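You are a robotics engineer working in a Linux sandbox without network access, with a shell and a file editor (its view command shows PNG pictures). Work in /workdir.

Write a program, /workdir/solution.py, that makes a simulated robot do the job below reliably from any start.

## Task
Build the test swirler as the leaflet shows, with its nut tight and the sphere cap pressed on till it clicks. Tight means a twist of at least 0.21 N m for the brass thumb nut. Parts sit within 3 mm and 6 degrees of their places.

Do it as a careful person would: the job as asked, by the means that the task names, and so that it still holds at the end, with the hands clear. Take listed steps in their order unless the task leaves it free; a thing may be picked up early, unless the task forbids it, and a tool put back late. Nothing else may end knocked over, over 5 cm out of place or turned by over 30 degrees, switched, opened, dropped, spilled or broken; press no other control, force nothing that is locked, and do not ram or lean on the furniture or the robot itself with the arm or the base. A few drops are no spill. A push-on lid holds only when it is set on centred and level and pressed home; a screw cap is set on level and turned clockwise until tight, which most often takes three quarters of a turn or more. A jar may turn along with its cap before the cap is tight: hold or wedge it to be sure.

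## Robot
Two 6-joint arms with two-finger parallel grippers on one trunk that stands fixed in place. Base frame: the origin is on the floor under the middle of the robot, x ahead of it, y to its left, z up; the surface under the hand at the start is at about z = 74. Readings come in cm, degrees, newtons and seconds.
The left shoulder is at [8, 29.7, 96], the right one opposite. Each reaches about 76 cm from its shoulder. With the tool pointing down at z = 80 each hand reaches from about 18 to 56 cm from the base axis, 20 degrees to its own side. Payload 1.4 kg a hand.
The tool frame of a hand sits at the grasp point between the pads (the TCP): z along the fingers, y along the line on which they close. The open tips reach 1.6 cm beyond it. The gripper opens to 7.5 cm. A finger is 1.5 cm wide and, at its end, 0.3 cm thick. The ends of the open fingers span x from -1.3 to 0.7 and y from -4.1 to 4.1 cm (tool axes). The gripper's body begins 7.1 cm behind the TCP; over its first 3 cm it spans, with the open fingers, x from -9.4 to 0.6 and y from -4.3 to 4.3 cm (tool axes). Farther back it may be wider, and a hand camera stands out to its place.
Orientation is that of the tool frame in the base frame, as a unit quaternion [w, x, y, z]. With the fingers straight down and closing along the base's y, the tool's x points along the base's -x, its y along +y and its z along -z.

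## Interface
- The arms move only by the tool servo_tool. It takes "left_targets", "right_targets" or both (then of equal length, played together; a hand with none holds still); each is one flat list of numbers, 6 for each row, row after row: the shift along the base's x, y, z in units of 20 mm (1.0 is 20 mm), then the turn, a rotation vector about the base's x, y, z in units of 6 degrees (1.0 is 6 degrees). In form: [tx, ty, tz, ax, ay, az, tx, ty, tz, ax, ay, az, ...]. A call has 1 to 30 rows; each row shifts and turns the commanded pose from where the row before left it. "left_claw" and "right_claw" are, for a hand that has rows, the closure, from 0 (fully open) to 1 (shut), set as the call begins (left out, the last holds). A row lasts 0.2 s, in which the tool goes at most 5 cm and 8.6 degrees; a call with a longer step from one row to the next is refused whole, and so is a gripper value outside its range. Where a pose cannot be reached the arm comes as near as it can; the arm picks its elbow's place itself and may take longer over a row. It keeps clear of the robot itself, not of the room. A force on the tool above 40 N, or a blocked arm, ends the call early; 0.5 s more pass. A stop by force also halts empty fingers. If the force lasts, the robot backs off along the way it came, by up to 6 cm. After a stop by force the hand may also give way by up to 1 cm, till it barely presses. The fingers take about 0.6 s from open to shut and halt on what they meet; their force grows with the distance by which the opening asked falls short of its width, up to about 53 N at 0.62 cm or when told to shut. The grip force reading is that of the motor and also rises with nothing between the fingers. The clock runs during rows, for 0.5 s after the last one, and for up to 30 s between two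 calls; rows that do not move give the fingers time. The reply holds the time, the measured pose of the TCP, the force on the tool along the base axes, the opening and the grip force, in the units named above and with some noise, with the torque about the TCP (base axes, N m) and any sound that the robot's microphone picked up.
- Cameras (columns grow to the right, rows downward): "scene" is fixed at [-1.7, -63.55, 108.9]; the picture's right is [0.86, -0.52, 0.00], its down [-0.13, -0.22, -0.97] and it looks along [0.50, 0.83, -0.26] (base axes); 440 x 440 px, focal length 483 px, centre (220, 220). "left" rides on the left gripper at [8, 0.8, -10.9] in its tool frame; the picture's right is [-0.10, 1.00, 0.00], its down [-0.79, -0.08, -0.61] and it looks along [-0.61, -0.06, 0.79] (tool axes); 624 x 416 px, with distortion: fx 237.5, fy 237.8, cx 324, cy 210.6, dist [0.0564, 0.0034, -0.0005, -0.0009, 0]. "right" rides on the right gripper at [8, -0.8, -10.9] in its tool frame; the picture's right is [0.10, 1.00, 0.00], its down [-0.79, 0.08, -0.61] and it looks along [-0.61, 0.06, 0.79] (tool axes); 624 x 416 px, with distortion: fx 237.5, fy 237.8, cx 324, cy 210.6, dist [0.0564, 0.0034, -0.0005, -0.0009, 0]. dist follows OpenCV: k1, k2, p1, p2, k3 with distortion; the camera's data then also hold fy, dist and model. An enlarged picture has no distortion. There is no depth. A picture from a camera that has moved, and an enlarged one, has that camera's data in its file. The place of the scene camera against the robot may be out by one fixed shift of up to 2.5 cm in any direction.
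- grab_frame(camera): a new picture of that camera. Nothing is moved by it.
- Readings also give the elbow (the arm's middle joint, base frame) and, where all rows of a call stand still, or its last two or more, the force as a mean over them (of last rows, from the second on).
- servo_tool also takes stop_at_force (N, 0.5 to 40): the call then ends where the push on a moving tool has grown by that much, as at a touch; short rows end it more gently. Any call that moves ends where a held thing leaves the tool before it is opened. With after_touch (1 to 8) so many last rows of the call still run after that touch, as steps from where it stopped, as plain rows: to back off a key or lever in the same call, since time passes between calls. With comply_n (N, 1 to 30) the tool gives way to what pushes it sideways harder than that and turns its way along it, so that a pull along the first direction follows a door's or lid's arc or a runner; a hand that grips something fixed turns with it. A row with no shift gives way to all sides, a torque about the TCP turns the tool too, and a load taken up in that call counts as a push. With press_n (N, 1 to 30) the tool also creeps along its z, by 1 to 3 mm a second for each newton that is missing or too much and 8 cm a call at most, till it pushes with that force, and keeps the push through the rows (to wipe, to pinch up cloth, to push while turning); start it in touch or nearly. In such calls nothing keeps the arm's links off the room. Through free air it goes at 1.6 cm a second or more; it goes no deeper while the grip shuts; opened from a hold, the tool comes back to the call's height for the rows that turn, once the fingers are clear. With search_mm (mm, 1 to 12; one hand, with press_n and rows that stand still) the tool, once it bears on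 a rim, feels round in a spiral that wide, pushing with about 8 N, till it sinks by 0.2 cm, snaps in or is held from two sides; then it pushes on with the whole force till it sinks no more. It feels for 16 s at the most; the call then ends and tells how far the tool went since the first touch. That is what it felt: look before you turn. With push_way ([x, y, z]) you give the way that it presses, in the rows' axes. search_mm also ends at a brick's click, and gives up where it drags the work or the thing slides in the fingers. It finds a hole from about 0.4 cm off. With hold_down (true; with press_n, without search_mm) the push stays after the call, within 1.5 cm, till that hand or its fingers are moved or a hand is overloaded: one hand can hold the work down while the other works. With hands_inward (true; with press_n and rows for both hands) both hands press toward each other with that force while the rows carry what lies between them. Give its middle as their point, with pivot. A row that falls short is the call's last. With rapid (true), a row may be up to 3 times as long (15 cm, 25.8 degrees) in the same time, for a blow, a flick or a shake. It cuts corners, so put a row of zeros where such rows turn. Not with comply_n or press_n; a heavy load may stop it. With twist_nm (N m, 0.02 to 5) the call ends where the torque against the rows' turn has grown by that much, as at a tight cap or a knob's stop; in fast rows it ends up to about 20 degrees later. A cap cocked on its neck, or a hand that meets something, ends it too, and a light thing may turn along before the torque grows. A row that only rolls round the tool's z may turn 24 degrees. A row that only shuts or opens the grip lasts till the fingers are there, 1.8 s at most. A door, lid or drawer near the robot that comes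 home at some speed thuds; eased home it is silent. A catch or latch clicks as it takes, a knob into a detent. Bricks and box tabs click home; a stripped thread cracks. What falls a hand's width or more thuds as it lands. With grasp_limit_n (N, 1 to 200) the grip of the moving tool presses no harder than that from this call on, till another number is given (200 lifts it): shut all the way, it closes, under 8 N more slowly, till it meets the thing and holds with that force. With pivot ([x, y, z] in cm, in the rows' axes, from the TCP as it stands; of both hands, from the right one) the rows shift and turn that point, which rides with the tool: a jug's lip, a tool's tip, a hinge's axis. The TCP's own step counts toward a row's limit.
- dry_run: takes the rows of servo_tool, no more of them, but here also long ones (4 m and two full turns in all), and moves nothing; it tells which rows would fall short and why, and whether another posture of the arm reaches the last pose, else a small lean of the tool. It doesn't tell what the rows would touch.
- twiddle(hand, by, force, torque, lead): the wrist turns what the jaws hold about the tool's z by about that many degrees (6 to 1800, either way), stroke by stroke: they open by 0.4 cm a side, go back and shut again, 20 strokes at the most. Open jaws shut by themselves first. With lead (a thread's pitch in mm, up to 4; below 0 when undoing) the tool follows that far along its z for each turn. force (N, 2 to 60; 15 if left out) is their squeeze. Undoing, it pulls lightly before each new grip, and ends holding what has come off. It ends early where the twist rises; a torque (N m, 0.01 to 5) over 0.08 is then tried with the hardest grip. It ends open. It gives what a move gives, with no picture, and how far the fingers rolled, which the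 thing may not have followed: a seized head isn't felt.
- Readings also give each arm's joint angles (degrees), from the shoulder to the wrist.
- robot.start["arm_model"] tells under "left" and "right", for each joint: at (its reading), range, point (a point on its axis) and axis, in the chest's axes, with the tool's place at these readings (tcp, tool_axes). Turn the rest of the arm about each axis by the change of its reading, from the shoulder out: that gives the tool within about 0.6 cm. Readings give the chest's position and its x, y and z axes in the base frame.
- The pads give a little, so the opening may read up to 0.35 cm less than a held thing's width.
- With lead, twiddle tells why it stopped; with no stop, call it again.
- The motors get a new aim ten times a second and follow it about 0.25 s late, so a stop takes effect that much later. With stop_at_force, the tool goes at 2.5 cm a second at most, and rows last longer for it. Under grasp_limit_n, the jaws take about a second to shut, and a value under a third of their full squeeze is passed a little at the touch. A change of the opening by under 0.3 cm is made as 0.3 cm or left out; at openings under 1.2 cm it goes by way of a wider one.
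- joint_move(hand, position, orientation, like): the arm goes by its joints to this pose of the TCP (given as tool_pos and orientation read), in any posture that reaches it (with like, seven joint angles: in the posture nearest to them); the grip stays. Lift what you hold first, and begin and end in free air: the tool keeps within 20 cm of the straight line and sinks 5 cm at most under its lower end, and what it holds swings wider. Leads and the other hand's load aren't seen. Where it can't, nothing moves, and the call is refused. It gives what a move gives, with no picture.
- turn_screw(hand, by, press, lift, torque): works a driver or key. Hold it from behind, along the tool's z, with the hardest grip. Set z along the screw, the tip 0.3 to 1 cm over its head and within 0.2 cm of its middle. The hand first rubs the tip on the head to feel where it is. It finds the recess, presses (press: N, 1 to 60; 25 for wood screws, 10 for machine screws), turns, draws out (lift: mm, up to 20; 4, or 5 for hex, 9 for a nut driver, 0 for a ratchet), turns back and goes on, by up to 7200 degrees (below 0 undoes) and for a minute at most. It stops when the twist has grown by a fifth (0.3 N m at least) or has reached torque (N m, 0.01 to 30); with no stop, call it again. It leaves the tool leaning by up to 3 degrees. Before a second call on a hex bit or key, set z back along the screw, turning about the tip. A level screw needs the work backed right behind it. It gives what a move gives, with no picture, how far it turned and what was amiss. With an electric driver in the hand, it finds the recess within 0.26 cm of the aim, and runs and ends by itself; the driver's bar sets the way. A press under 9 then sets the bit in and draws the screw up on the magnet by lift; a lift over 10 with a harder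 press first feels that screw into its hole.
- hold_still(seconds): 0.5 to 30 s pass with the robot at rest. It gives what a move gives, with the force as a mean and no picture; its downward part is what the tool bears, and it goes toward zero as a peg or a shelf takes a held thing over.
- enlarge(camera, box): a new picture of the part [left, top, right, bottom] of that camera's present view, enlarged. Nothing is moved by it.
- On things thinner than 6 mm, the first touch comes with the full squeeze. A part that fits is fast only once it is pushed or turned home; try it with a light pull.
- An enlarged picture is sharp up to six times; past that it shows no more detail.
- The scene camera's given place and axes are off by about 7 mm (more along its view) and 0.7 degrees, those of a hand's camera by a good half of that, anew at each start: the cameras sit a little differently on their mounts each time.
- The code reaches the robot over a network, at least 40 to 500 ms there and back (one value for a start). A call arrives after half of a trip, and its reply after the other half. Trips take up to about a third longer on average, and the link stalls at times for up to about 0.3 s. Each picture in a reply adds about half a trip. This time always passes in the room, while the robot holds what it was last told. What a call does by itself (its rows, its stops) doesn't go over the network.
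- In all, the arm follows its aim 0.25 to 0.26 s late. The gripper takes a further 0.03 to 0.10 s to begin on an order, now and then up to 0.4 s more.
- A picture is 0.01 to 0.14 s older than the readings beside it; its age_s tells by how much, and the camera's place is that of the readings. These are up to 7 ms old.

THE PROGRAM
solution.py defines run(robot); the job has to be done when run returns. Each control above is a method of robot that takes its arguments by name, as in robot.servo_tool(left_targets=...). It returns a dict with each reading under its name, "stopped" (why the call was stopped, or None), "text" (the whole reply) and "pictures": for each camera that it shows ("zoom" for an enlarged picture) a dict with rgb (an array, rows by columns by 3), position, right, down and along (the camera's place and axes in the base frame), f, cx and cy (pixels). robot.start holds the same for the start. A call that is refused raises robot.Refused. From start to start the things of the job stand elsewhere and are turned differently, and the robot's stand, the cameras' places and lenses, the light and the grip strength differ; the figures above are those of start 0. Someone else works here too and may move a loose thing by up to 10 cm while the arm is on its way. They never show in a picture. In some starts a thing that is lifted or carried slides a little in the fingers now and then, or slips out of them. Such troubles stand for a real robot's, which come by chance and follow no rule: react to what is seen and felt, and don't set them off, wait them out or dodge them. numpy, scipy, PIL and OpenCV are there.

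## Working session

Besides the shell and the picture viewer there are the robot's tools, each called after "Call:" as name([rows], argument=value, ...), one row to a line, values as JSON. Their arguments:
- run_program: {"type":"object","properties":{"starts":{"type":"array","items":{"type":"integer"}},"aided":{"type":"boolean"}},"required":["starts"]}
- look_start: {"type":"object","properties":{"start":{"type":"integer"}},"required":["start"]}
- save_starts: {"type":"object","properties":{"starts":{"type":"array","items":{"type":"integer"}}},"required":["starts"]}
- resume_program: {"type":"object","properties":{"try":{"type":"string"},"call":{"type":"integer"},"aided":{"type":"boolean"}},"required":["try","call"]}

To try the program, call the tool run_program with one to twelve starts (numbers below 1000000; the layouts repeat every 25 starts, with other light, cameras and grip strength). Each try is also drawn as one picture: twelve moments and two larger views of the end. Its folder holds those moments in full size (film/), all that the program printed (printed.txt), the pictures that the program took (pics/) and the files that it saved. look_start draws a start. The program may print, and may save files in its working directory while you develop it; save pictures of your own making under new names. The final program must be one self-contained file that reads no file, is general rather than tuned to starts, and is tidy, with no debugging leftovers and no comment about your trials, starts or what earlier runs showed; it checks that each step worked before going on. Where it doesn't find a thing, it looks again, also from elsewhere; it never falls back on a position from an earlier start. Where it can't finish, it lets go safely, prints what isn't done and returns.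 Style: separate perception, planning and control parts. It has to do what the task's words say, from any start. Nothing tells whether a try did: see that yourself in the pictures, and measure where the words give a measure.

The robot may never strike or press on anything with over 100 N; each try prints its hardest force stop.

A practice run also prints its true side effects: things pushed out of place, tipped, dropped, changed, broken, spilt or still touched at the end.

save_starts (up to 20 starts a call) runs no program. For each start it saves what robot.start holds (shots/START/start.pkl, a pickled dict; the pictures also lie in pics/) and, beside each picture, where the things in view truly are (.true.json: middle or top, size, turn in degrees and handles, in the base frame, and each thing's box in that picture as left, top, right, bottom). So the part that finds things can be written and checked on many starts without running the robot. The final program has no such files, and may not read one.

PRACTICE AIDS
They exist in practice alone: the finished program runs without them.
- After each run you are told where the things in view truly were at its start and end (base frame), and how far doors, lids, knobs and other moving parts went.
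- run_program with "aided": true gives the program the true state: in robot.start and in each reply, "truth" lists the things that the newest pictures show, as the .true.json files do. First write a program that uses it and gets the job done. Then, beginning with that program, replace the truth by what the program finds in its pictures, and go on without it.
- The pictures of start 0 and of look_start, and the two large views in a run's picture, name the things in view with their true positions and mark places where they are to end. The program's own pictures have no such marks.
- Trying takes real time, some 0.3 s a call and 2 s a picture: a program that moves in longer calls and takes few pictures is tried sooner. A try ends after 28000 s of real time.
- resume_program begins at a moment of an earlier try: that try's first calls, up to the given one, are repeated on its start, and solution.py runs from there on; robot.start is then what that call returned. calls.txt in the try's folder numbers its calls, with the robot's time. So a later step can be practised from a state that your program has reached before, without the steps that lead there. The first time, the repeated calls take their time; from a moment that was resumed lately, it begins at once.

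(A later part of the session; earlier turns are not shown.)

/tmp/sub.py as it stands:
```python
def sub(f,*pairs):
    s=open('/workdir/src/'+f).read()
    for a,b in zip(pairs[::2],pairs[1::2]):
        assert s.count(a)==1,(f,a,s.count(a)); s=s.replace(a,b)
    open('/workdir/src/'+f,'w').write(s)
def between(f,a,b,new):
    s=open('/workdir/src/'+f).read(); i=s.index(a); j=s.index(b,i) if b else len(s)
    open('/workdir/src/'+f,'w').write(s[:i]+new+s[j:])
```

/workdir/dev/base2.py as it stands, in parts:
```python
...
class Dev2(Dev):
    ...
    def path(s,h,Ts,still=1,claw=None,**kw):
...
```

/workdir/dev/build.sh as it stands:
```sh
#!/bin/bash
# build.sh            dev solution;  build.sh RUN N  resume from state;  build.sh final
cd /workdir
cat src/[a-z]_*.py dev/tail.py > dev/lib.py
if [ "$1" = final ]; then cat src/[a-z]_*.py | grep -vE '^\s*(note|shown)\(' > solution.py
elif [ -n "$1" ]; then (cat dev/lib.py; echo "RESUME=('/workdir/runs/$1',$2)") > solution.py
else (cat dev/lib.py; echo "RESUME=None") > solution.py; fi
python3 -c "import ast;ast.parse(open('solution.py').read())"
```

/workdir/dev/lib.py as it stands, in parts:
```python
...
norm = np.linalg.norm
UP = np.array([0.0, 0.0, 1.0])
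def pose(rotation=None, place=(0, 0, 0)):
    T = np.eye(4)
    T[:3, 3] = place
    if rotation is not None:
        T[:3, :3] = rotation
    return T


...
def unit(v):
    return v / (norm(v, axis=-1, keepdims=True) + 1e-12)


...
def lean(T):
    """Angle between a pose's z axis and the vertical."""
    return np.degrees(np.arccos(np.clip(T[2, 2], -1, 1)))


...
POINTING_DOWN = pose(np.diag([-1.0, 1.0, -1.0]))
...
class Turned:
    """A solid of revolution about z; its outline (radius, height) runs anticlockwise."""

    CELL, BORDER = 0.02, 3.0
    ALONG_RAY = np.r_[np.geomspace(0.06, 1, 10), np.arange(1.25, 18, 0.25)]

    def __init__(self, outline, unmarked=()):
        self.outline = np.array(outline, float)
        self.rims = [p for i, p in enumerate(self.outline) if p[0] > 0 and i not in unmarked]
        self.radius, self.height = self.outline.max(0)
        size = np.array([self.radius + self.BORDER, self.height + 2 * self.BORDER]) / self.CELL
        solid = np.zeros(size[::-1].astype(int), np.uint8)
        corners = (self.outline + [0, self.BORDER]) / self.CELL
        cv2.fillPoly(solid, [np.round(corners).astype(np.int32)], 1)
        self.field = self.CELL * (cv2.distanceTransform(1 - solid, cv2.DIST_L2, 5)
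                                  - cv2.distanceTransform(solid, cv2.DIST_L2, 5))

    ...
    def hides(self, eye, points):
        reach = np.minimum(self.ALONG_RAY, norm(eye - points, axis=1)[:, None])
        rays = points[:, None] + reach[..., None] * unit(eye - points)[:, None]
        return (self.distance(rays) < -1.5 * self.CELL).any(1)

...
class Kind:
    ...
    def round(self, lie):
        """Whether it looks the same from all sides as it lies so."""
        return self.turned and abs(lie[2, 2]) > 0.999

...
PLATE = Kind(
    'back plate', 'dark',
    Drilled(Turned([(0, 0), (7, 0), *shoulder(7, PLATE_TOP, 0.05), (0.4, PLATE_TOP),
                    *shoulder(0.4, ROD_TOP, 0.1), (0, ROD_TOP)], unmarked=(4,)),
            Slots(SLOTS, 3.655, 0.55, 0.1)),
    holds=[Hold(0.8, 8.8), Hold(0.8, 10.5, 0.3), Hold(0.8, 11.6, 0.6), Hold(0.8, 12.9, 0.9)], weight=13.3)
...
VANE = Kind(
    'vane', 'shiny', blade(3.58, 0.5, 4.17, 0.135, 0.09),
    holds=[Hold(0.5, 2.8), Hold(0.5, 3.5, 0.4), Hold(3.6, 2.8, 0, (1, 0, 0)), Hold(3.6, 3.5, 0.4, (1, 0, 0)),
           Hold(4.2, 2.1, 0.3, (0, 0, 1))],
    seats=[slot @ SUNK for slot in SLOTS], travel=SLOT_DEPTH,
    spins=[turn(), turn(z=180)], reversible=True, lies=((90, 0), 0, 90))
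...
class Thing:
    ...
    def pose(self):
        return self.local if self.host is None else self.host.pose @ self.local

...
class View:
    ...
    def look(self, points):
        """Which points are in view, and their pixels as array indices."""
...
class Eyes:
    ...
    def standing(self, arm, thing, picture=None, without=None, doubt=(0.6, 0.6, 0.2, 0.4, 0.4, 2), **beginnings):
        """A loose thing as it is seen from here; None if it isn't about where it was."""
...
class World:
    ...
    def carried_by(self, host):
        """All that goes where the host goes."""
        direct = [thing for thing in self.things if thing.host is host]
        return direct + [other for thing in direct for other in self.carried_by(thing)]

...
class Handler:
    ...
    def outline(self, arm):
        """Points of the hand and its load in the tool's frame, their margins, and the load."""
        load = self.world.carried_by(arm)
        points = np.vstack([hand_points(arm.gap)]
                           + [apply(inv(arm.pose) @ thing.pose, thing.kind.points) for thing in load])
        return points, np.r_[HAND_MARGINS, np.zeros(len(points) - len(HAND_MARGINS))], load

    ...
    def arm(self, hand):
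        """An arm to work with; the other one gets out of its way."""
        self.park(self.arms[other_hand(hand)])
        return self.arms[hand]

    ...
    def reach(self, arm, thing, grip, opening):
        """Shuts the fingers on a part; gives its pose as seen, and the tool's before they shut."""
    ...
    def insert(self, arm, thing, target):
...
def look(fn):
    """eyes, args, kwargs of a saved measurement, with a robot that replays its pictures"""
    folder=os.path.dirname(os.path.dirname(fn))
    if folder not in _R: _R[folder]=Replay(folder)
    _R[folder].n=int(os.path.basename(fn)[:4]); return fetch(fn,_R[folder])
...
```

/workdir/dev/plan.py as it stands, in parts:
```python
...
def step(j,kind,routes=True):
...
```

```bash
cd /workdir && for s in 52 53 54 56 57 59 60 61 50 58; do dev/brief.sh runs/027_start$s | grep -E '===|TROUBLE|shroud|plug|cap|end' | cut -c1-700; done
```

```text
=== runs/027_start52
321 shroud(54,-10)l c1.7 w5.2 l42/42 >plate {324 !! TROUBLE the shroud is not where it was} {338 * inspected shroud [54.40 -10.24 75.50] 10 -> 0.72 [48.61 -4.70 75.64] 0.54} {350 * inspected shroud [48.61 -4.70 75.64] 3 -> 0.80 [48.60 -4.63 75.70] 0.38}
350 shroud(49,-5)l c1.3 w5.2 l25/25 >plate in-0.0 h0.1 sFalse {378 * checked 4 [0.26 0.01 -0.01 -0.08 0.11 -0.00] 0.28}
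378 plug(30,11)l c0.4 w2.2 l0/0 >plate in0.3 h0.6 in1.4 in1.4 in1.4 in0.2 h0.6 in1.3 in1.3 in1.3 {462 !! TROUBLE the neck plug does not go in}
468 plug(37,-0)l c1.0 w2.2 l15/15 >plate in1.4 in0.1 h0.5 in1.3 in0.5 h0.6 in1.4 in0.2 h0.6 {525 !! TROUBLE the shroud is in the way of the neck plug}
531 shroud(46,13)l c1.3 w5.2 l25/25 >plate in0.1 h0.1 sFalse {560 * checked 4 [0.19 -0.11 0.05 -0.01 0.14 -0.00] 0.24}
560 plug(37,-0)l c1.3 w2.2 l25/25 >plate in1.4 in1.4 in1.4 in0.2 h-0.0 s(0.02 0.00 -0.07 0)
774 cap(40,-17)r c0.8 w1.8 l0/87 >(27,3,92)
789 cap(26,4)l c2.4 w2.0 l48/39 >(31,17,0)
808 cap(31,17)l c0.7 w2.0 l0/0 >plate in0.4 {824 HEARD snap} {824 pressed 9 snap [1.3, -0.5, 10.3]} s(0.02 0.03 0.07 0)
829 ## end 1959.00 cpu 303.92
=== runs/027_start53
446 shroud(47,-7)l c1.3 w5.2 l25/25 >plate {461 !! TROUBLE the back plate is not where it was} {473 !! TROUBLE the back plate is not where it was} {485 !! TROUBLE the back plate is not where it was} {497 !! TROUBLE the back plate is not where it was} {507 !! TROUBLE the back plate is not where it was} in0.4 h0.1 sFalse {538 * checked 4 [0.20 0.09 0.01 0.07 0.03 0.00] 0.24393798}
538 plug(34,11)l c0.3 w2.2 l0/0 >plate in0.2 h0.5 in0.2 h0.1 s(-0.02 0.02 -0.02 0)
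571 collar(62,-2)l c2.0 w2.2 l42/42 >(26,-9,0) {575 !! TROUBLE the collar is not where it was} {589 * inspected collar [61.84 -2.09 75.50] 10 -> 0.80 [64.25 7.16 74.44] 0.49} {601 * inspected collar [64.25 7.16 75.50] 3 -> 0.91 [64.28 7.12 74.30] 179.73}
797 cap(35,-5)l c2.4 w2.0 l48/39 >(27,15,0)
812 cap(27,15)l c0.6 w2.0 l0/0 >plate in0.5 {829 HEARD snap} {829 pressed 9 snap [2.0, -0.7, 8.5]} s(0.10 0.07 0.15 0)
834 ## end 1885.80 cpu 437.01
=== runs/027_start54
370 shroud(48,-17)l c1.7 w5.2 l42/42 >plate in0.1 h-0.1 sFalse {400 * checked 4 [0.24 -0.06 0.01 -0.05 0.21 -0.00] 0.28}
400 plug(33,3)l c0.3 w2.2 l0/0 >plate in1.4 in1.4 in1.4 in1.4 in0.4 h0.6 in1.4 in1.4 in1.4 {480 !! TROUBLE the neck plug does not go in}
486 plug(32,-1)l c1.0 w2.2 l15/15 >plate in1.4 in1.4 in1.4 in0.3 h0.1 s(-0.01 0.01 -0.04 0)
687 cap(34,-26)r c1.4 w1.8 l15/102 >(46,-20,113)
702 cap(45,-19)l c2.4 w2.0 l48/39 >(31,21,0)
720 cap(31,21)l c0.7 w2.0 l0/0 >plate in0.4 {736 HEARD snap} {736 pressed 9 snap [1.0, -1.1, 9.6]} s(-0.00 -0.06 0.07 1)
741 ## end 1495.40 cpu 212.56
=== runs/027_start56
373 shroud(48,-7)l c1.4 w5.2 l25/25 >plate in0.1 h0.1 sFalse {405 * checked 4 [0.24 -0.14 0.03 -0.06 0.02 -0.00] 0.30787596} {405 !! TROUBLE the shroud does not sit well}
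405 shroud(34,3)l c1.3 w5.2 l25/25 >plate {420 !! TROUBLE the back plate is not where it was} in0.2 h0.1 sFalse {448 * checked 4 [0.09 -0.17 0.07 -0.22 -0.05 -0.00] 0.22}
448 plug(43,-20)r c0.9 w2.2 l0/0 >plate in0.4 h0.5 in0.2 h-0.1 s(-0.02 0.00 -0.01 0)
641 cap(57,-20)r c1.3 w1.8 l15/72 >(52,-9,130)
656 cap(50,-9)l c2.4 w2.0 l48/39 >(31,28,0)
674 cap(31,28)l c0.6 w2.0 l0/0 >plate in0.3 {690 HEARD snap} {690 pressed 9 snap [1.5, -0.2, 9.5]} s(0.04 0.02 -0.02 1)
695 ## end 1596.90 cpu 235.39
=== runs/027_start57
348 shroud(48,-13)l c1.6 w5.2 l35/35 >plate in0.2 h-0.1 sFalse {378 * checked 4 [0.26 -0.10 -0.01 -0.03 0.29 -0.00] 0.30787596} {378 !! TROUBLE the shroud does not sit well}
378 shroud(41,7)l c1.3 w5.2 l25/25 >plate in0.3 h0.0 sFalse {413 * checked 4 [0.19 -0.07 0.01 -0.12 0.18 -0.00] 0.24}
413 plug(70,24)l c2.0 w2.2 l42/42 >plate {428 STOP stopped in row 8 (left hand): the force on the tool changed} in1.2 in1.5 in1.6 in0.1 h0.1 s(-0.03 0.01 -0.01 0)
643 cap(46,-26)r c0.8 w1.8 l0/87 >(33,-9,92) {647 !! TROUBLE the sphere cap is not where it was} {661 * inspected sphere cap [45.69 -25.74 75.50] 10 -> 0.66 [45.72 -16.46 74.83] 86.74} {674 * inspected sphere cap [45.72 -16.46 75.50] 3 -> 0.74 [45.70 -16.36 74.90] 87.31}
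674 cap(46,-16)r c1.2 w2.0 l0/87 >(45,-20,113)
688 cap(44,-19)l c2.5 w2.0 l48/39 >(33,-1,0)
704 cap(33,-1)l c0.7 w2.0 l0/0 >plate in0.4 {724 HEARD snap} {724 pressed 9 snap [0.4, -0.1, 9.4]} s(0.03 0.06 0.13 0)
729 ## end 1590.20 cpu 250.96
=== runs/027_start59
119 hub(50,11)l c1.5 w2.0 l25/25 >plate {122 !! TROUBLE the hub is not where it was} {136 * inspected hub [50.15 10.85 75.50] 10 -> 0.83 [45.39 12.78 76.63] 0.24} {148 * inspected hub [45.39 12.78 76.63] 3 -> 0.93 [45.28 12.68 76.64] 0.38}
504 shroud(53,-24)r c1.0 w5.2 l0/0 >(47,0,0)
521 shroud(47,-0)l c1.3 w5.2 l15/15 >plate in0.1 h-0.1 sFalse {554 * checked 4 [0.22 0.08 0.00 0.02 0.15 -0.00] 0.26393798}
554 plug(38,7)l c0.1 w2.2 l0/0 >plate in0.1 h0.5 s(-0.23 0.04 0.47 4) {582 * checked 4 [-0.23 -0.06 0.47 -0.74 3.69 -0.00] 0.6715039} {582 !! TROUBLE the neck plug does not sit well}
582 plug(38,28)l c0.2 w2.2 l4/0 >plate in1.3 in0.3 h0.0 s(-0.03 0.00 -0.01 0)
787 cap(38,-21)l c2.4 w2.0 l48/39 >(34,16,0)
802 cap(34,16)l c0.4 w2.0 l0/0 >plate in1.1 in1.1 in1.1 in0.3 {849 HEARD snap} {849 pressed 9 snap [1.0, -0.1, 10.3]} s(0.07 0.06 0.06 1)
854 ## end 1766.40 cpu 274.67
=== runs/027_start60
96 cap(46,13)l c0.2 w1.8 l0/87 >(33,4,0)
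126 hub(39,27)l c1.4 w2.0 l25/25 >plate {136 !! TROUBLE a part has slipped out of the left hand} {152 * inspected hub [38.08 27.13 75.50] 10 -> 0.73 [42.30 24.78 75.47] 104.28} {164 * inspected hub [42.30 24.78 75.50] 3 -> 0.84 [42.35 24.72 75.43] 104.62}
495 shroud(53,-5)l c1.6 w5.2 l35/35 >plate in0.2 h0.0 sFalse {527 * checked 4 [0.22 -0.06 -0.05 0.04 0.27 -0.00] 0.28}
527 plug(35,14)l c0.5 w2.2 l0/0 >plate in0.4 h0.6 in0.3 h0.4 s(-0.05 -0.05 -0.03 0)
717 cap(35,4)r c3.0 w2.0 l35/52 >(40,3,0)
733 cap(40,3)l c0.7 w2.0 l0/0 >plate in0.5 {756 HEARD snap} {756 pressed 12 snap [-0.1, 0.6, 9.6]} s(0.01 0.02 0.06 1)
761 ## end 1607.00 cpu 298.86
=== runs/027_start61
97 cap(41,15)l c0.1 w1.8 l0/87 >(33,-4,0)
397 shroud(47,-7)l c1.3 w5.2 l25/25 >plate in0.3 h0.1 sFalse {429 * checked 4 [0.23 -0.06 -0.01 -0.01 0.31 0.00] 0.28}
429 plug(30,3)l c0.3 w2.2 l0/0 >plate in1.3 in0.3 h0.5 in1.3 in1.4 in0.1 h0.5 in1.3 in1.3 in1.4 {510 !! TROUBLE the neck plug does not go in}
516 plug(32,5)l c1.0 w2.2 l15/15 >plate in1.3 in1.3 in1.3 in0.2 h0.1 s(-0.02 0.01 -0.06 0)
707 cap(35,-4)r c3.0 w2.0 l35/52 >(34,0,0)
722 cap(34,0)l c0.6 w2.0 l0/0 >plate in0.4 {740 HEARD snap} {740 pressed 9 snap [0.4, 0.3, 7.7]} s(-0.01 0.09 0.06 1)
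745 ## end 1592.60 cpu 209.65
=== runs/027_start50
331 shroud(50,-6)l c1.3 w5.2 l25/25 >plate in0.3 h0.1 sFalse {361 * checked 4 [0.14 0.17 -0.03 -0.04 0.19 0.00] 0.24787597}
361 plug(35,-14)l c1.0 w2.2 l15/15 >plate in0.2 h0.5 in0.1 h0.6 in1.4 in0.3 h0.1 s(-0.04 -0.04 -0.07 0)
585 cap(38,-0)l c2.5 w2.0 l35/52 >(27,-8,0)
600 cap(27,-8)l c0.8 w2.0 l0/0 >plate in0.5 {619 HEARD snap} {619 pressed 9 snap [1.1, -0.5, 9.6]} s(-0.11 -0.01 0.10 1)
624 ## end 1260.10 cpu 177.71
=== runs/027_start58
399 shroud(39,-17)l c1.4 w5.2 l25/25 >plate slid(0.05 -0.35 -0) in0.4 h-0.0 sFalse {429 * checked 3 [0.06 0.13 0.01 -0.20 0.12 0.00] 0.17999999}
429 plug(33,17)l c0.6 w2.2 l0/0 >plate in0.3 h0.0 s(0.00 -0.03 0.04 0)
618 cap(37,1)r c2.9 w2.0 l48/39 >(27,-7,0)
634 cap(27,-7)l c0.7 w2.0 l0/0 >plate in0.4 {652 HEARD snap} {652 pressed 9 snap [0.6, -0.1, 9.0]} s(-0.11 0.05 0.11 1)
657 ## end 1385.10 cpu 179.10
```

```bash
cd /workdir && dmesg 2>/dev/null | tail -5; for s in 54 61; do awk '/== shroud/{p=1} /== collar/{p=0} p' runs/027_start$s/notes.txt | grep -vE 'route|clock' | head -48 | cut -c1-150; done; for s in 0 3 4 5 6 7 33 9 11; do dev/brief.sh runs/024_start$s 2>/dev/null| grep -E 'shroud|plug' | cut -c1-200; done
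```

```text
370 == shroud [48.26 -17.29 76.00] left cost 1.71 w 5.20 lean 42.00 42.00 to back plate
373   fit shroud 0.76 860 [0.05 -0.18 0.30 -0.52 -0.21 -0.00]
377 shut shroud 5.13 5.20 [-0.06 -0.03 0.06] [0.06 -0.04 0.02 -0.18 -0.20 0.13]
379 lifted [-0.37 0.48 2.41 1.56 1.15 0.11] [0.7, 0.3, -2.4]
379   peering 0.42 [-3.46 2.00 0.00]
381   fit back plate 0.49 1488 [0.30 0.07 0.08 -0.08 0.17 0.15]
383   options 0.60 0.60 [0.00 -0.03 0.03 0.01 0.12 -0.06]
383   fit held shroud 0.60 1084 [0.01 -0.03 -0.01 0.00 0.14 0.00]
387 mouth [0.02 -0.02 -0.07 0.04 -0.08 -0.18]
388 in [-0.07 -0.10 0.09 0.04 -0.08 -0.18] [-0.5, -0.5, -1.7]
389 home [0.09 -0.13 -0.05 -0.18 -0.50 -0.21] [-1.0, 0.5, 2.1]
392 seated False
394   fit back plate 0.62 342 [-0.17 -0.08 -0.02 0.02 -0.01 0.31]
394   fit shroud 0.65 924 [0.20 -0.13 0.07 -0.06 0.02 -0.00]
396   fit back plate 0.66 493 [0.02 -0.07 0.10 0.26 -0.22 -0.20]
396   fit shroud 0.72 902 [0.22 -0.13 -0.03 -0.05 0.29 -0.00]
398   fit back plate 0.58 544 [0.03 0.09 -0.01 0.08 -0.30 0.23]
398   fit shroud 0.72 831 [0.22 -0.16 -0.02 0.09 0.31 0.00]
400   fit back plate 0.60 528 [0.06 0.12 -0.08 -0.10 -0.18 -0.10]
400   fit shroud 0.72 855 [0.18 -0.16 0.01 0.15 0.21 0.00]
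400 * checked 4 [0.24 -0.06 0.01 -0.05 0.21 -0.00] 0.28
400 == neck plug [33.03 2.61 75.15] left cost 0.33 w 2.20 lean 0.00 0.00 to back plate
403   fit neck plug 0.67 654 [0.18 0.09 0.12 -0.22 -0.09 -0.00]
407 shut neck plug 2.05 2.20 [0.02 0.07 0.10] [0.03 0.07 0.01 0.13 0.13 0.05]
408 lifted [-0.08 0.05 2.82 0.69 0.68 -0.16] [0.1, -0.9, -2.0]
408   peering 0.45 [0.00 0.00 0.00]
410   fit back plate 0.51 1175 [0.04 -0.20 0.06 -0.02 0.09 1.29]
411   options 0.62 0.62 [0.01 -0.03 0.07 0.03 0.29 -0.02]
411   fit held neck plug 0.62 802 [0.03 -0.00 -0.02 -0.39 0.23 0.01]
414 mouth [-0.03 0.02 0.07 0.21 0.11 0.31]
415 in [0.08 -0.02 1.39 -0.49 -0.56 -0.04] [1.7, 0.2, 5.5]
416   peering 0.45 [0.00 0.00 0.00]
418   fit back plate 0.51 1168 [-0.02 -0.13 0.04 -0.06 0.10 -1.84]
419   options 0.63 0.63 [0.00 -0.03 0.03 0.08 0.44 -0.05]
419   fit held neck plug 0.63 802 [0.03 -0.00 -0.03 -0.40 0.19 -0.00]
425 mouth [-0.01 -0.05 -0.31 0.08 -0.10 0.11]
426 in [-0.02 -0.04 1.38 -0.72 -0.55 0.01] [0.0, -0.1, 7.1]
427   peering 0.45 [0.00 0.00 0.00]
429   fit back plate 0.53 1144 [0.03 0.17 0.03 0.10 0.17 0.81]
430   options 0.62 0.62 [-0.00 -0.03 0.02 0.09 -0.03 -0.06]
430   fit held neck plug 0.62 804 [0.03 -0.01 -0.01 -0.04 -0.10 -0.00]
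434 mouth [0.02 0.04 -0.39 0.10 -0.04 -0.04]
435 in [0.03 0.02 1.42 -0.37 -0.37 0.07] [4.2, -1.1, 7.0]
436   peering 0.45 [0.00 0.00 0.00]
438   fit back plate 0.52 1159 [-0.01 -0.11 0.02 -0.09 0.01 0.47]
439   options 0.61 0.61 [0.00 -0.03 0.02 0.08 0.09 -0.05]
439   fit held neck plug 0.61 803 [0.03 -0.01 -0.02 -0.13 -0.02 -0.00]
442 mouth [-0.05 0.03 0.02 0.04 -0.02 0.01]
397 == shroud [47.14 -7.04 76.00] left cost 1.34 w 5.20 lean 25.00 25.00 to back plate
400   fit shroud 0.75 1066 [0.24 -0.29 0.42 -0.50 -0.26 -0.00]
404 shut shroud 5.12 5.20 [0.05 0.02 -0.06] [-0.01 -0.02 -0.13 -0.06 -0.08 -0.20]
406 lifted [-0.29 0.25 2.65 0.69 1.13 0.10] [0.9, -0.1, -1.4]
406   peering 0.42 [-2.00 3.46 0.00]
408   fit back plate 0.27 1103 [0.48 0.19 0.02 -0.04 -0.12 0.54]
408   peering 0.42 [-3.46 -2.00 0.00]
410   fit back plate 0.25 1054 [0.48 0.05 0.01 0.33 0.07 0.09]
410   peering 0.39 [3.50 6.06 0.00]
412   fit back plate 0.47 1226 [0.40 0.20 -0.03 0.33 0.16 0.30]
414   options 0.71 0.71 [0.01 -0.05 -0.02 0.01 -0.11 -0.01]
414   fit held shroud 0.71 1050 [-0.03 -0.05 0.00 -0.04 -0.10 0.00]
416 mouth [0.03 0.03 0.08 0.10 -0.13 0.14]
417 in [0.07 -0.05 0.26 -0.03 -0.48 -0.01] [-0.9, -0.2, -2.0]
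418 home [0.02 -0.17 0.13 -0.16 -0.53 0.08] [0.1, 0.3, 0.6]
421 seated False
423   fit back plate 0.62 332 [-0.02 -0.09 0.04 -0.20 0.01 -0.26]
423   fit shroud 0.62 944 [0.19 -0.17 -0.01 -0.02 0.00 -0.00]
425   fit back plate 0.65 461 [-0.05 -0.11 0.13 0.16 -0.13 0.52]
425   fit shroud 0.73 913 [0.20 -0.17 -0.01 0.14 0.26 -0.00]
427   fit back plate 0.63 519 [0.02 0.11 -0.14 0.17 -0.49 -0.02]
427   fit shroud 0.73 807 [0.19 -0.17 -0.00 0.20 0.32 -0.00]
429   fit back plate 0.60 317 [-0.05 -0.12 0.19 0.08 -0.15 -0.20]
429   fit shroud 0.71 734 [0.14 -0.16 0.01 0.27 0.55 -0.00]
429 * checked 4 [0.23 -0.06 -0.01 -0.01 0.31 0.00] 0.28
429 == neck plug [30.49 2.78 75.15] left cost 0.32 w 2.20 lean 0.00 0.00 to back plate
432   fit neck plug 0.73 660 [0.04 0.21 0.25 -0.46 0.14 -0.00]
436 shut neck plug 2.05 2.20 [0.05 -0.05 0.11] [0.02 -0.05 0.03 -0.02 0.06 -0.13]
437 lifted [-0.20 0.23 2.91 0.33 0.22 0.01] [-0.1, 0.0, -0.9]
437   peering 0.45 [0.00 0.00 0.00]
439   fit back plate 0.52 1120 [0.25 0.01 0.08 -0.28 0.12 -0.09]
440   options 0.65 0.65 [0.04 -0.06 -0.03 -0.01 0.21 0.00]
440   fit held neck plug 0.65 801 [0.01 -0.08 0.00 -0.14 0.16 0.01]
444 mouth [-0.01 0.04 0.29 -0.08 -0.21 -0.06]
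445 in [0.10 -0.03 1.31 -0.33 -0.80 -0.07] [1.3, 1.0, 5.9]
446   peering 0.45 [0.00 0.00 0.00]
448   fit back plate 0.50 1129 [-0.13 -0.13 0.04 -0.26 0.22 0.70]
449   options 0.65 0.65 [0.04 -0.06 -0.03 -0.03 0.20 0.02]
449   fit held neck plug 0.65 802 [0.01 -0.08 0.00 -0.11 0.17 0.00]
451 mouth [-0.02 -0.04 -0.17 0.03 0.13 0.01]
452 in [-0.12 0.00 0.27 -0.08 0.09 0.12] [-0.3, -0.3, -0.9]
453 home [-0.21 -0.00 0.54 -0.13 -0.06 0.12] [1.8, -0.5, 4.8]
454   peering 0.45 [0.00 0.00 0.00]
456   fit back plate 0.51 1132 [0.06 0.00 0.06 -0.16 0.09 0.74]
457   options 0.66 0.66 [0.04 -0.06 -0.03 -0.02 0.22 0.01]
457   fit held neck plug 0.66 801 [0.01 -0.08 0.00 -0.14 0.17 0.00]
460 mouth [0.00 -0.05 -0.20 0.10 0.10 0.10]
461 in [0.04 -0.10 1.33 -0.67 -0.73 -0.02] [0.2, -0.2, 5.9]
408 shroud(50,-6)l c1.5 w5.2 l25/25 >plate in0.1 h-0.0 s(0.11 0.11 0.04 0)
430 plug(35,-14)l c1.0 w2.2 l15/15 >plate in-0.2 h-0.0 s(-0.04 -0.05 -0.00 0)
414 shroud(48,-7)l c1.3 w5.2 l25/25 >plate in0.3 h-0.1 s(0.02 0.03 0.04 0)
441 plug(34,11)l c0.3 w2.2 l0/0 >plate in0.2 h-0.0 s(0.02 0.01 -0.04 0)
1031 shroud(48,-7)l c1.4 w5.2 l25/25 >plate in0.3 h0.1 s(-0.08 -0.01 0.32 0)
1053 plug(43,-20)r c1.0 w2.2 l0/0 >plate in0.5 h0.6 in0.4 h0.6 in0.1 h0.6 in0.5 h0.5 in0.1 h0.5 in0.2 h0.5 {1121 !! TROUBLE the neck plug does not go in}
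1128 plug(32,-11)l c0.5 w2.2 l0/0 >plate in0.0 h0.5 in0.2 h0.6 in0.3 h0.6 in1.4 in0.2 h0.6 in1.3 {1192 !! TROUBLE the neck plug does not go in}
401 shroud(39,-17)l c1.5 w5.2 l25/25 >plate in0.2 h0.4 s(0.24 -0.07 0.05 0)
424 plug(33,17)l c0.6 w2.2 l0/0 >plate {434 HEARD thud} {434 STOP stopped in row 7 (left hand): the held thing left the tool; the commanded pose is now the measured on} {434 !! TROUBLE the left arm wa
464 shroud(54,-24)r c1.1 w5.2 l15/15 >(48,0,0)
479 shroud(48,0)l c1.3 w5.2 l15/15 >plate in0.1 h0.0 s(0.08 0.06 0.06 0)
504 plug(38,8)l c0.1 w2.2 l0/0 >plate in0.3 h-0.0 s(-0.03 0.00 0.01 0)
398 shroud(47,-7)l c1.3 w5.2 l25/25 >plate in0.3 h0.1 s(0.16 0.16 0.07 0)
421 plug(31,3)l c0.3 w2.2 l0/0 >plate in1.4 in0.3 h0.1 s(0.03 -0.07 -0.01 0)
```

```bash
cd /workdir && cat src/g_calib.py; for s in 50 52 53 54 56 57 58 59 60 61 51; do echo $s; awk '/== shroud.*to back/{p=1} /checked/{if(p)print; p=0} p' runs/027_start$s/notes.txt | grep -E 'peering|fit back plate|held shroud|home|checked' | awk '/home/{h=1} !(h&&/fit back/){print} /checked/{h=0}' | cut -c1-120; done | head -120
```

```text
# =============================================================================
# Perception: where the hands and their cameras truly are
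# =============================================================================

def carried_over(T):
    """Turns a small step in the frame of pose T into the same step in T's parent frame."""
    R = T[:3, :3]
    lever = np.cross(np.eye(3), T[:3, 3]) * np.pi / 180
    return np.block([[R, lever @ R], [np.zeros((3, 3)), R]])


class Calibration:
    """A Kalman filter for the arms' joint offsets and sag and the cameras' mounts.

    It learns from pictures of the fingers and of the back plate, whose place it also tracks.
    """

    ARM_DOUBT = [2.0] * 6 + [0, 0.05, 0.1, 0.15, 0.25, 0] + [0.5] * 3 + [0.7] * 3
    PLATE = slice(36, 39)
    UNMODELLED = np.diag(np.repeat([0.06, 0.12], 3) ** 2)

    def __init__(self, chains, mounts):
        self.chains, self.mounts = chains, mounts
        self.state = np.zeros(39)
        self.spread = np.diag(np.square(self.ARM_DOUBT * 2 + [0] * 3))

    def _terms(self, hand, state):
        state = self.state if state is None else state
        return state[:36].reshape(2, 3, 6)[HANDS.index(hand)]

    def mount(self, hand, state=None):
        return self.mounts[hand] @ from_step(self._terms(hand, state)[2])

    def tool(self, hand, read, state=None):
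        """The true pose of a tool that is read at the given pose."""
        chain, (offsets, sag, _) = self.chains[hand], self._terms(hand, state)
        q = chain.joints(read)
        return chain.forward(q + offsets + sag * chain.loads(q))

    def reading(self, hand, tool):
        """The pose that is read when the tool truly has the given one."""
        chain, (offsets, sag, _) = self.chains[hand], self._terms(hand, None)
        q = chain.joints(tool) - offsets
        return chain.forward(q - sag * chain.loads(q))

    def joints(self, hand, tools):
        """The joint readings, sag aside, for a stack of true poses."""
        return self.chains[hand].joints(tools) - self._terms(hand, None)[0]

    def camera(self, hand, read, state=None):
        return self.tool(hand, read, state) @ self.mount(hand, state)

    def plate(self, state=None):
        x, y, yaw = (self.state if state is None else state)[self.PLATE]
        return shift(x, y, TABLE) @ turn(z=yaw)

    def put_plate(self, T):
        """Forgets where the plate was; it is now near the given pose."""
        self.state[self.PLATE] = T[0, 3], T[1, 3], heading(T[:3, 0])
        self.spread[self.PLATE, :] = self.spread[:, self.PLATE] = 0
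        self.spread[self.PLATE, self.PLATE] = np.diag(np.square([5.0, 5.0, 20.0]))

    def learn_fingers(self, hand, seen, information):
        """seen: the tool's pose in the camera's frame."""
        return self._update(lambda state: inv(self.mount(hand, state)), seen, information)

    def learn_plate(self, hand, read, seen, information):
        """seen: the plate's pose in the camera's frame, with any of its slots as the first."""
        off = heading((inv(self.plate()) @ self.camera(hand, read) @ seen)[:3, 0])
        spin = turn(z=wrap(off, 40) - off)
        seen, information = seen @ spin, carried_over(spin).T @ information @ carried_over(spin)
        return self._update(lambda state: inv(self.camera(hand, read, state)) @ self.plate(state),
                            seen, information)

    def _update(self, expected, seen, information):
        """Takes the sighting in, unless it is too far from what was expected."""
        from_camera = carried_over(inv(seen))
        noise = inv(information + 1e-4 * np.eye(6)) + from_camera @ self.UNMODELLED @ from_camera.T
        state = self.state
        for _ in range(2):
            miss = [to_step(inv(expected(state + d)) @ seen)
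                    for d in np.vstack([np.zeros(39), 1e-3 * np.eye(39)])]
            H = (miss[0] - np.array(miss[1:])).T / 1e-3
            innovation = miss[0] + H @ (state - self.state)
            weight = inv(H @ self.spread @ H.T + noise)
            gain = self.spread @ H.T @ weight
            state = self.state + gain @ innovation
        note('  surprise', innovation @ weight @ innovation)
        if innovation @ weight @ innovation > 50:
            return False
        self.state, self.spread = state, self.spread - gain @ H @ self.spread
        return True


50
340   peering 0.45 [0.00 0.00 0.00]
342   fit back plate 0.45 1437 [0.08 0.34 0.04 -0.06 -0.05 -0.20]
343   fit held shroud 0.69 1054 [0.00 -0.03 0.02 -0.04 0.00 0.01]
350 home [0.11 0.16 0.06 -0.27 -0.27 -0.08] [1.4, -1.2, -0.4]
361 * checked 4 [0.14 0.17 -0.03 -0.04 0.19 0.00] 0.24787597
52
360   peering 0.45 [0.00 0.00 0.00]
362   fit back plate 0.49 1321 [0.25 0.09 -0.01 -0.25 0.16 0.18]
363   fit held shroud 0.68 1042 [-0.03 -0.03 0.03 -0.14 -0.07 0.00]
367 home [0.21 -0.00 0.06 -0.21 -0.16 -0.07] [-1.1, -0.9, 0.6]
378 * checked 4 [0.26 0.01 -0.01 -0.08 0.11 -0.00] 0.28
540   peering 0.45 [0.00 0.00 0.00]
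542   fit back plate 0.50 1412 [-0.12 -0.09 -0.03 -0.21 -0.09 2.12]
543   fit held shroud 0.68 1049 [-0.01 -0.03 -0.01 -0.18 0.16 -0.00]
549 home [0.16 -0.01 0.08 -0.08 -0.25 0.50] [0.5, 0.4, -0.2]
560 * checked 4 [0.19 -0.11 0.05 -0.01 0.14 -0.00] 0.24
53
455   peering 0.42 [-3.46 2.00 0.00]
457   fit back plate 0.24 1206 [0.22 0.09 0.05 0.10 -0.06 0.17]
457   peering 0.40 [3.50 6.06 0.00]
459   fit back plate 0.44 1244 [0.20 0.16 0.00 0.08 -0.10 0.23]
459   peering 0.40 [-6.06 -3.50 0.00]
461   fit back plate 0.26 1133 [0.22 -0.10 0.03 0.23 0.06 0.16]
465   fit back plate 0.50 2124 [0.06 -0.06 0.09 -0.02 -0.11 10.19]
467   peering 0.42 [0.00 4.00 0.00]
469   fit back plate 0.36 1214 [0.12 -0.16 0.04 -0.18 0.12 -0.50]
469   peering 0.42 [-4.00 0.00 0.00]
471   fit back plate 0.29 897 [0.15 -0.15 0.00 0.08 -0.06 -0.06]
471   peering 0.40 [-3.50 -6.06 0.00]
473   fit back plate 0.41 1394 [0.17 -0.22 0.06 0.01 0.10 0.02]
477   fit back plate 0.50 1942 [-0.16 0.13 0.07 -0.02 -0.19 -10.18]
479   peering 0.42 [-2.00 3.46 0.00]
481   fit back plate 0.32 1078 [-0.03 0.02 -0.02 -0.09 0.22 -0.26]
481   peering 0.42 [-3.46 -2.00 0.00]
483   fit back plate 0.30 948 [0.00 -0.01 -0.01 0.11 0.07 -0.01]
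483   peering 0.38 [0.00 10.00 0.00]
485   fit back plate 0.45 1662 [0.06 0.26 -0.05 0.16 -0.10 0.03]
489   fit back plate 0.50 2158 [-0.07 -0.17 0.08 -0.10 0.06 -9.77]
491   peering 0.42 [0.00 4.00 0.00]
493   fit back plate 0.38 1277 [0.11 0.01 0.01 0.01 -0.12 -0.30]
493   peering 0.42 [-4.00 0.00 0.00]
495   fit back plate 0.26 890 [0.12 -0.09 0.04 -0.09 -0.09 -0.20]
495   peering 0.40 [-3.50 -6.06 0.00]
497   fit back plate 0.34 1382 [0.19 -0.18 0.10 -0.10 -0.45 -0.47]
500   fit back plate 0.54 2155 [-0.00 -0.07 -0.02 0.01 0.08 10.16]
501   peering 0.42 [0.00 4.00 0.00]
503   fit back plate 0.40 1197 [0.12 -0.02 0.02 -0.01 -0.17 -0.54]
503   peering 0.42 [-4.00 0.00 0.00]
505   fit back plate 0.24 978 [0.24 0.06 -0.00 -0.20 0.02 -0.10]
505   peering 0.40 [-3.50 -6.06 0.00]
507   fit back plate 0.34 1365 [0.17 -0.15 0.12 -0.09 -0.50 -0.46]
511   fit back plate 0.52 1918 [0.05 0.13 0.15 0.21 -0.26 -0.02]
513   peering 0.42 [-2.00 3.46 0.00]
515   fit back plate 0.27 1234 [0.19 -0.12 -0.02 -0.03 0.06 -0.46]
515   peering 0.42 [-3.46 -2.00 0.00]
517   fit back plate 0.29 972 [0.23 -0.15 -0.05 0.21 0.08 -0.15]
517   peering 0.39 [3.50 6.06 0.00]
519   fit back plate 0.47 1219 [0.18 0.03 -0.00 0.23 -0.00 -0.19]
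521   fit held shroud 0.68 1036 [-0.03 -0.03 0.04 -0.15 0.03 0.00]
526 home [0.04 -0.07 0.05 -0.14 -0.61 0.10] [-0.7, 1.0, -1.1]
538 * checked 4 [0.20 0.09 0.01 0.07 0.03 0.00] 0.24393798
54
379   peering 0.42 [-3.46 2.00 0.00]
381   fit back plate 0.49 1488 [0.30 0.07 0.08 -0.08 0.17 0.15]
383   fit held shroud 0.60 1084 [0.01 -0.03 -0.01 0.00 0.14 0.00]
389 home [0.09 -0.13 -0.05 -0.18 -0.50 -0.21] [-1.0, 0.5, 2.1]
400 * checked 4 [0.24 -0.06 0.01 -0.05 0.21 -0.00] 0.28
56
382   peering 0.42 [0.00 4.00 0.00]
384   fit back plate 0.31 900 [0.16 -0.06 0.22 -0.63 -0.10 -0.04]
384   peering 0.40 [6.06 3.50 0.00]
386   fit back plate 0.50 1162 [0.20 0.01 0.12 -0.26 0.06 0.32]
388   fit held shroud 0.79 1081 [-0.02 -0.03 -0.06 -0.19 -0.19 0.00]
394 home [0.16 -0.12 0.09 -0.21 -0.17 0.17] [0.3, 0.6, 0.3]
405 * checked 4 [0.24 -0.14 0.03 -0.06 0.02 -0.00] 0.30787596
414   peering 0.42 [0.00 4.00 0.00]
416   fit back plate 0.31 880 [0.03 -0.06 0.20 -0.56 0.09 0.09]
416   peering 0.40 [-6.06 3.50 0.00]
418   fit back plate 0.14 1113 [-0.16 -0.13 0.34 -0.15 0.26 -0.70]
418   peering 0.40 [-6.06 -3.50 0.00]
420   fit back plate 0.44 1311 [-0.01 -0.22 0.18 -0.62 0.11 -0.02]
423   fit back plate 0.61 2105 [0.16 -0.07 0.12 -0.20 -0.18 0.33]
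424   peering 0.42 [0.00 4.00 0.00]
426   fit back plate 0.24 880 [0.12 -0.24 0.17 -0.32 0.11 -0.39]
426   peering 0.41 [-4.00 0.00 0.00]
428   fit back plate 0.33 996 [0.08 -0.25 0.11 -0.18 0.26 -0.57]
428   peering 0.40 [6.06 3.50 0.00]
430   fit back plate 0.49 1318 [0.14 -0.20 0.13 0.08 -0.17 -0.34]
432   fit held shroud 0.79 1101 [-0.08 0.04 -0.05 -0.94 -0.64 -0.00]
437 home [0.17 -0.18 0.12 -0.51 -0.38 0.02] [-0.8, 0.7, -1.1]
448 * checked 4 [0.09 -0.17 0.07 -0.22 -0.05 -0.00] 0.22
57
357   peering 0.42 [0.00 0.00 -1.50]
359   fit back plate 0.60 1202 [0.27 0.28 0.14 0.20 0.14 0.87]
360   fit held shroud 0.71 1046 [-0.04 -0.10 -0.00 0.05 0.02 0.00]
367 home [0.09 -0.17 -0.07 -0.13 -0.12 -0.15] [-1.5, -0.9, 0.4]
378 * checked 4 [0.26 -0.10 -0.01 -0.03 0.29 -0.00] 0.30787596
387   peering 0.42 [0.00 4.00 0.00]
389   fit back plate 0.43 1262 [0.17 0.23 -0.08 -0.12 0.01 0.31]
389   peering 0.42 [-4.00 0.00 0.00]
391   fit back plate 0.34 1084 [0.17 0.05 0.03 -0.31 -0.13 0.18]
391   peering 0.40 [-3.50 -6.06 0.00]
393   fit back plate 0.53 1456 [0.22 0.05 0.03 -0.16 -0.02 0.19]
395   fit held shroud 0.76 1032 [-0.05 -0.09 0.03 0.01 -0.09 -0.01]
402 home [0.03 -0.07 0.00 -0.12 -0.34 0.27] [-0.2, -0.5, 0.0]
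413 * checked 4 [0.19 -0.07 0.01 -0.12 0.18 -0.00] 0.24
58
408   peering 0.45 [0.00 0.00 0.00]
410   fit back plate 0.49 1565 [0.28 0.25 0.12 -0.30 -0.23 0.65]
411   fit held shroud 0.76 1058 [0.05 -0.06 -0.35 -0.18 -0.03 -0.01]
418 home [0.03 -0.08 -0.03 -0.14 -0.39 0.08] [0.1, -0.3, -2.2]
429 * checked 3 [0.06 0.13 0.01 -0.20 0.12 0.00] 0.17999999
59
531   peering 0.42 [-4.00 0.00 0.00]
533   fit back plate 0.13 752 [0.46 0.42 -0.15 -0.10 0.08 2.91]
533   peering 0.40 [-3.50 -6.06 0.00]
535   fit back plate 0.41 815 [0.37 -0.08 0.26 -0.12 -0.02 0.34]
535   peering 0.40 [3.50 -6.06 0.00]
537   fit back plate 0.60 1201 [0.42 0.05 0.07 -0.08 0.17 0.50]
```

```bash
cd /workdir && python3 - <<'E'
import cv2,numpy as np
fs=['runs/027_start53/fits/0457_plate.jpg','runs/027_start53/fits/0459_plate.jpg','runs/027_start56/fits/0418_plate.jpg','runs/027_start61/fits/0408_plate.jpg']
im=[cv2.imread(f) for f in fs]
cv2.imwrite('/tmp/m.png',np.vstack([np.hstack(im[:2]),np.hstack(im[2:])]))
E
```

```text
(no output)
```

View /tmp/m.png

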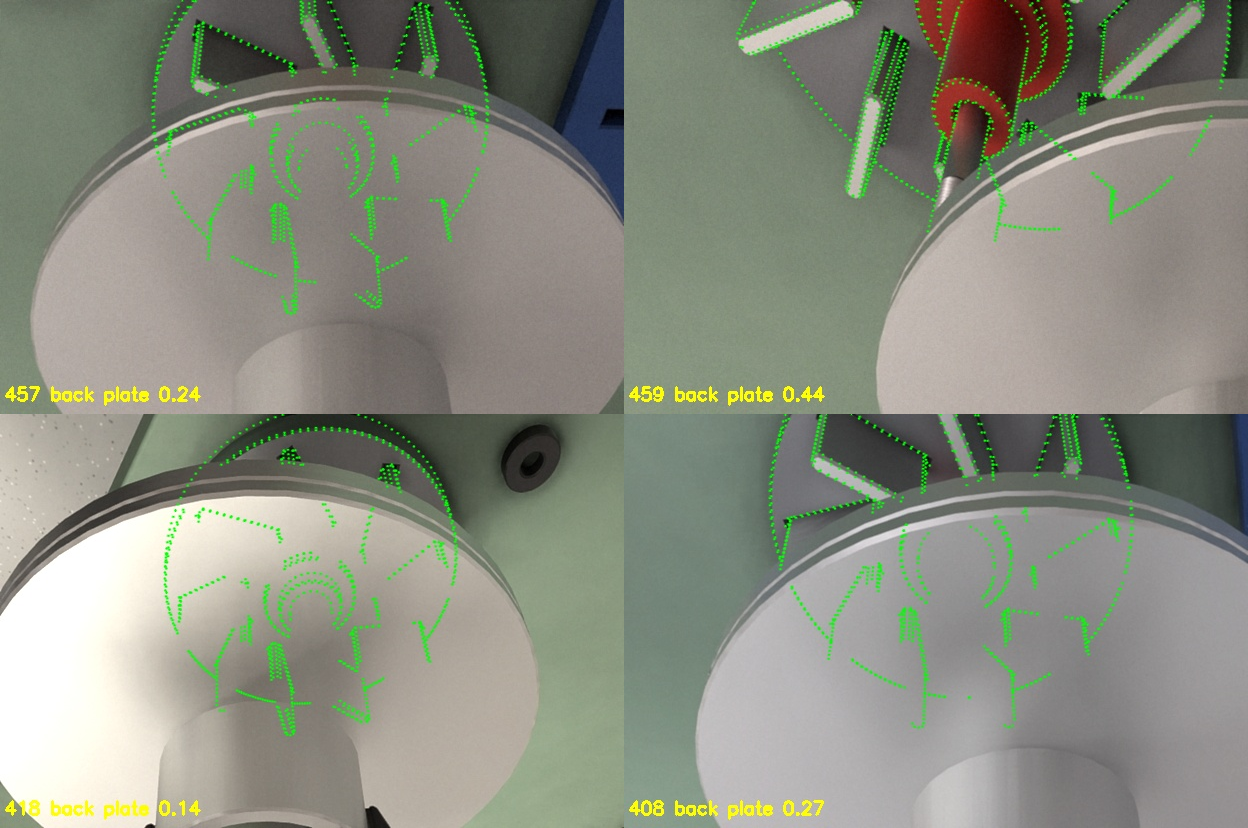

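```bash
cd /workdir && python3 - <<'E'
import sys; sys.path.insert(0,'/tmp')
from sub import *
sub('c_shapes.py',
"""    CELL, BORDER = 0.02, 3.0
    ALONG_RAY = np.r_[np.geomspace(0.06, 1, 10), np.arange(1.25, 18, 0.25)]
""","""    CELL, BORDER = 0.02, 3.0
""",
"""        self.radius, self.height = self.outline.max(0)
""","""        self.radius, self.height = self.outline.max(0)
        self.reach = np.hypot(self.radius, self.height / 2)
        self.along_ray = np.r_[np.geomspace(0.06, 1, 10), np.arange(1.25, 2 * self.reach, 0.25)]
""",
"""        reach = np.minimum(self.ALONG_RAY, norm(eye - points, axis=1)[:, None])
        rays = points[:, None] + reach[..., None] * unit(eye - points)[:, None]
""","""        sights = unit(eye - points)
        entry = np.maximum(((UP * self.height / 2 - points) * sights).sum(1, keepdims=True) - self.reach, 0)
        along = np.minimum(entry + self.along_ray, norm(eye - points, axis=1, keepdims=True))
        rays = points[:, None] + along[..., None] * sights[:, None]
""")
E
dev/build.sh
cat > /tmp/bias.py <<'E'
import sys,glob; sys.path.insert(0,'/workdir/dev')
from lib import *
def upgrade(): pass
for s in sys.argv[1:]:
    folder='runs/027_start'+s; print('==',s)
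    for fn in sorted(glob.glob(folder+'/eyes/*_standing.pkl')):
        eyes,a,k=look(fn); arm,th=a[:2]
        if th.kind is not PLATE: continue
        load=eyes.world.carried_by(arm)
        if not load or (load[0].kind is VANE and int(fn.split('/')[-1][:4])%3): continue
        got=[]; f0=Eyes.fit
        def f(self,*aa,**kk):
            r=f0(self,*aa,**kk); got.append(r); return r
        Eyes.fit=f
        eyes.standing(*a,**k); Eyes.fit=f0; r=got[0]
        print(fn.split('/')[-1][:4],load[0].kind.name[-6:],arm.hand[0],'sup %.2f n %d'%(r.support,r.count),'seen',r.pose[:3,3],'tilt',r.step[3:5],'tool',arm.pose[:3,3].round(0),'lean %.0f'%lean(arm.pose@POINTING_DOWN))
E
python3 /tmp/bias.py 50 61
```

```text
== 50
0105 hub l sup 0.70 n 813 seen [45.29 13.41 74.03] tilt [0.02 0.02] tool [45. 18. 97.] lean 35
0192 vane l sup 0.60 n 1494 seen [45.23 13.28 74.  ] tilt [-0.05 -0.02] tool [47. 18. 82.] lean 0
0210 vane l sup 0.58 n 1376 seen [45.24 13.17 74.05] tilt [-0.05  0.06] tool [42. 16. 82.] lean 1
0324 vane l sup 0.56 n 2244 seen [45.3  13.09 73.99] tilt [-0.04  0.17] tool [40. 13. 83.] lean 26
0342 shroud l sup 0.55 n 1119 seen [45.38 13.39 74.07] tilt [-0.22 -0.11] tool [45. 13. 95.] lean 25
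0371 k plug l sup 0.50 n 1152 seen [45.39 13.55 74.1 ] tilt [-0.02 -0.1 ] tool [45. 13. 94.] lean 15
0381 k plug l sup 0.49 n 1140 seen [45.39 13.51 74.11] tilt [ 0.06 -0.14] tool [45. 14. 94.] lean 15
0391 k plug l sup 0.51 n 1131 seen [45.38 13.53 74.1 ] tilt [-0.07 -0.03] tool [45. 14. 94.] lean 15
0398 k plug l sup 0.48 n 1121 seen [45.45 13.6  74.11] tilt [-0.07 -0.1 ] tool [45. 14. 93.] lean 15
0437 collar l sup 0.54 n 1116 seen [45.29 13.44 74.06] tilt [-0.05 -0.31] tool [45. 13. 92.] lean 0
0461 nut l sup 0.53 n 1146 seen [45.5  13.55 74.23] tilt [ 0.37 -0.65] tool [45. 13. 92.] lean 1
0610 re cap l sup 0.50 n 1091 seen [45.44 13.44 74.01] tilt [ 0.08 -0.55] tool [45. 13. 94.] lean 1
== 61
0138 hub l sup 0.69 n 852 seen [43.9  13.81 73.88] tilt [0.1  0.23] tool [44. 14. 96.] lean 15
0149 hub l sup 0.69 n 840 seen [43.85 13.82 73.84] tilt [-0.05  0.08] tool [44. 14. 95.] lean 16
0234 vane l sup 0.60 n 1228 seen [43.71 13.76 74.  ] tilt [0.02 0.29] tool [45. 18. 82.] lean 1
0360 vane l sup 0.62 n 1886 seen [43.76 13.74 74.03] tilt [-0.1   0.15] tool [39. 13. 83.] lean 1
0408 shroud l sup 0.65 n 444 seen [44.11 14.03 74.04] tilt [ 0.  -0.2] tool [41. 17. 95.] lean 25
0410 shroud l sup 0.57 n 447 seen [44.11 13.89 74.01] tilt [ 0.32 -0.01] tool [40. 12. 95.] lean 25
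0412 shroud l sup 0.56 n 998 seen [44.03 14.03 73.96] tilt [0.32 0.14] tool [47. 20. 95.] lean 25
0439 k plug l sup 0.52 n 1118 seen [44.17 13.84 74.07] tilt [-0.2   0.09] tool [44. 14. 94.] lean 0
0448 k plug l sup 0.50 n 1132 seen [44.04 13.71 74.04] tilt [-0.28  0.22] tool [44. 14. 93.] lean 0
0456 k plug l sup 0.51 n 1130 seen [44.1  13.71 74.06] tilt [-0.17  0.12] tool [44. 14. 94.] lean 0
0464 k plug l sup 0.52 n 1112 seen [44.06 13.72 74.05] tilt [-0.21  0.16] tool [44. 14. 93.] lean 0
0473 k plug l sup 0.52 n 1126 seen [44.12 13.77 74.04] tilt [-0.21  0.13] tool [44. 14. 94.] lean 0
0483 k plug l sup 0.53 n 1133 seen [44.06 13.67 74.04] tilt [-0.33  0.06] tool [44. 14. 94.] lean 1
0492 k plug l sup 0.53 n 1117 seen [44.   13.71 74.07] tilt [-0.22  0.18] tool [44. 14. 93.] lean 0
0503 k plug l sup 0.50 n 1109 seen [44.03 13.66 74.07] tilt [-0.31  0.15] tool [44. 14. 93.] lean 0
0526 k plug l sup 0.54 n 1080 seen [44.29 13.91 74.07] tilt [-0.05 -0.08] tool [44. 14. 94.] lean 15
0533 k plug l sup 0.55 n 1054 seen [44.2  13.85 74.07] tilt [-0.08 -0.08] tool [44. 14. 93.] lean 15
0540 k plug l sup 0.57 n 1050 seen [44.15 13.77 74.06] tilt [-0.21  0.09] tool [44. 14. 94.] lean 15
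0548 k plug l sup 0.56 n 1054 seen [44.18 13.83 74.11] tilt [0.06 0.03] tool [44. 14. 93.] lean 15
0567 collar l sup 0.58 n 1012 seen [44.16 13.89 74.11] tilt [-0.11 -0.53] tool [44. 14. 92.] lean 0
0585 nut l sup 0.54 n 1063 seen [43.98 13.71 74.04] tilt [-0.55 -0.26] tool [44. 14. 92.] lean 0
0734 re cap l sup 0.54 n 1013 seen [44.25 13.87 74.08] tilt [-0.32 -0.31] tool [44. 14. 94.] lean 1
```

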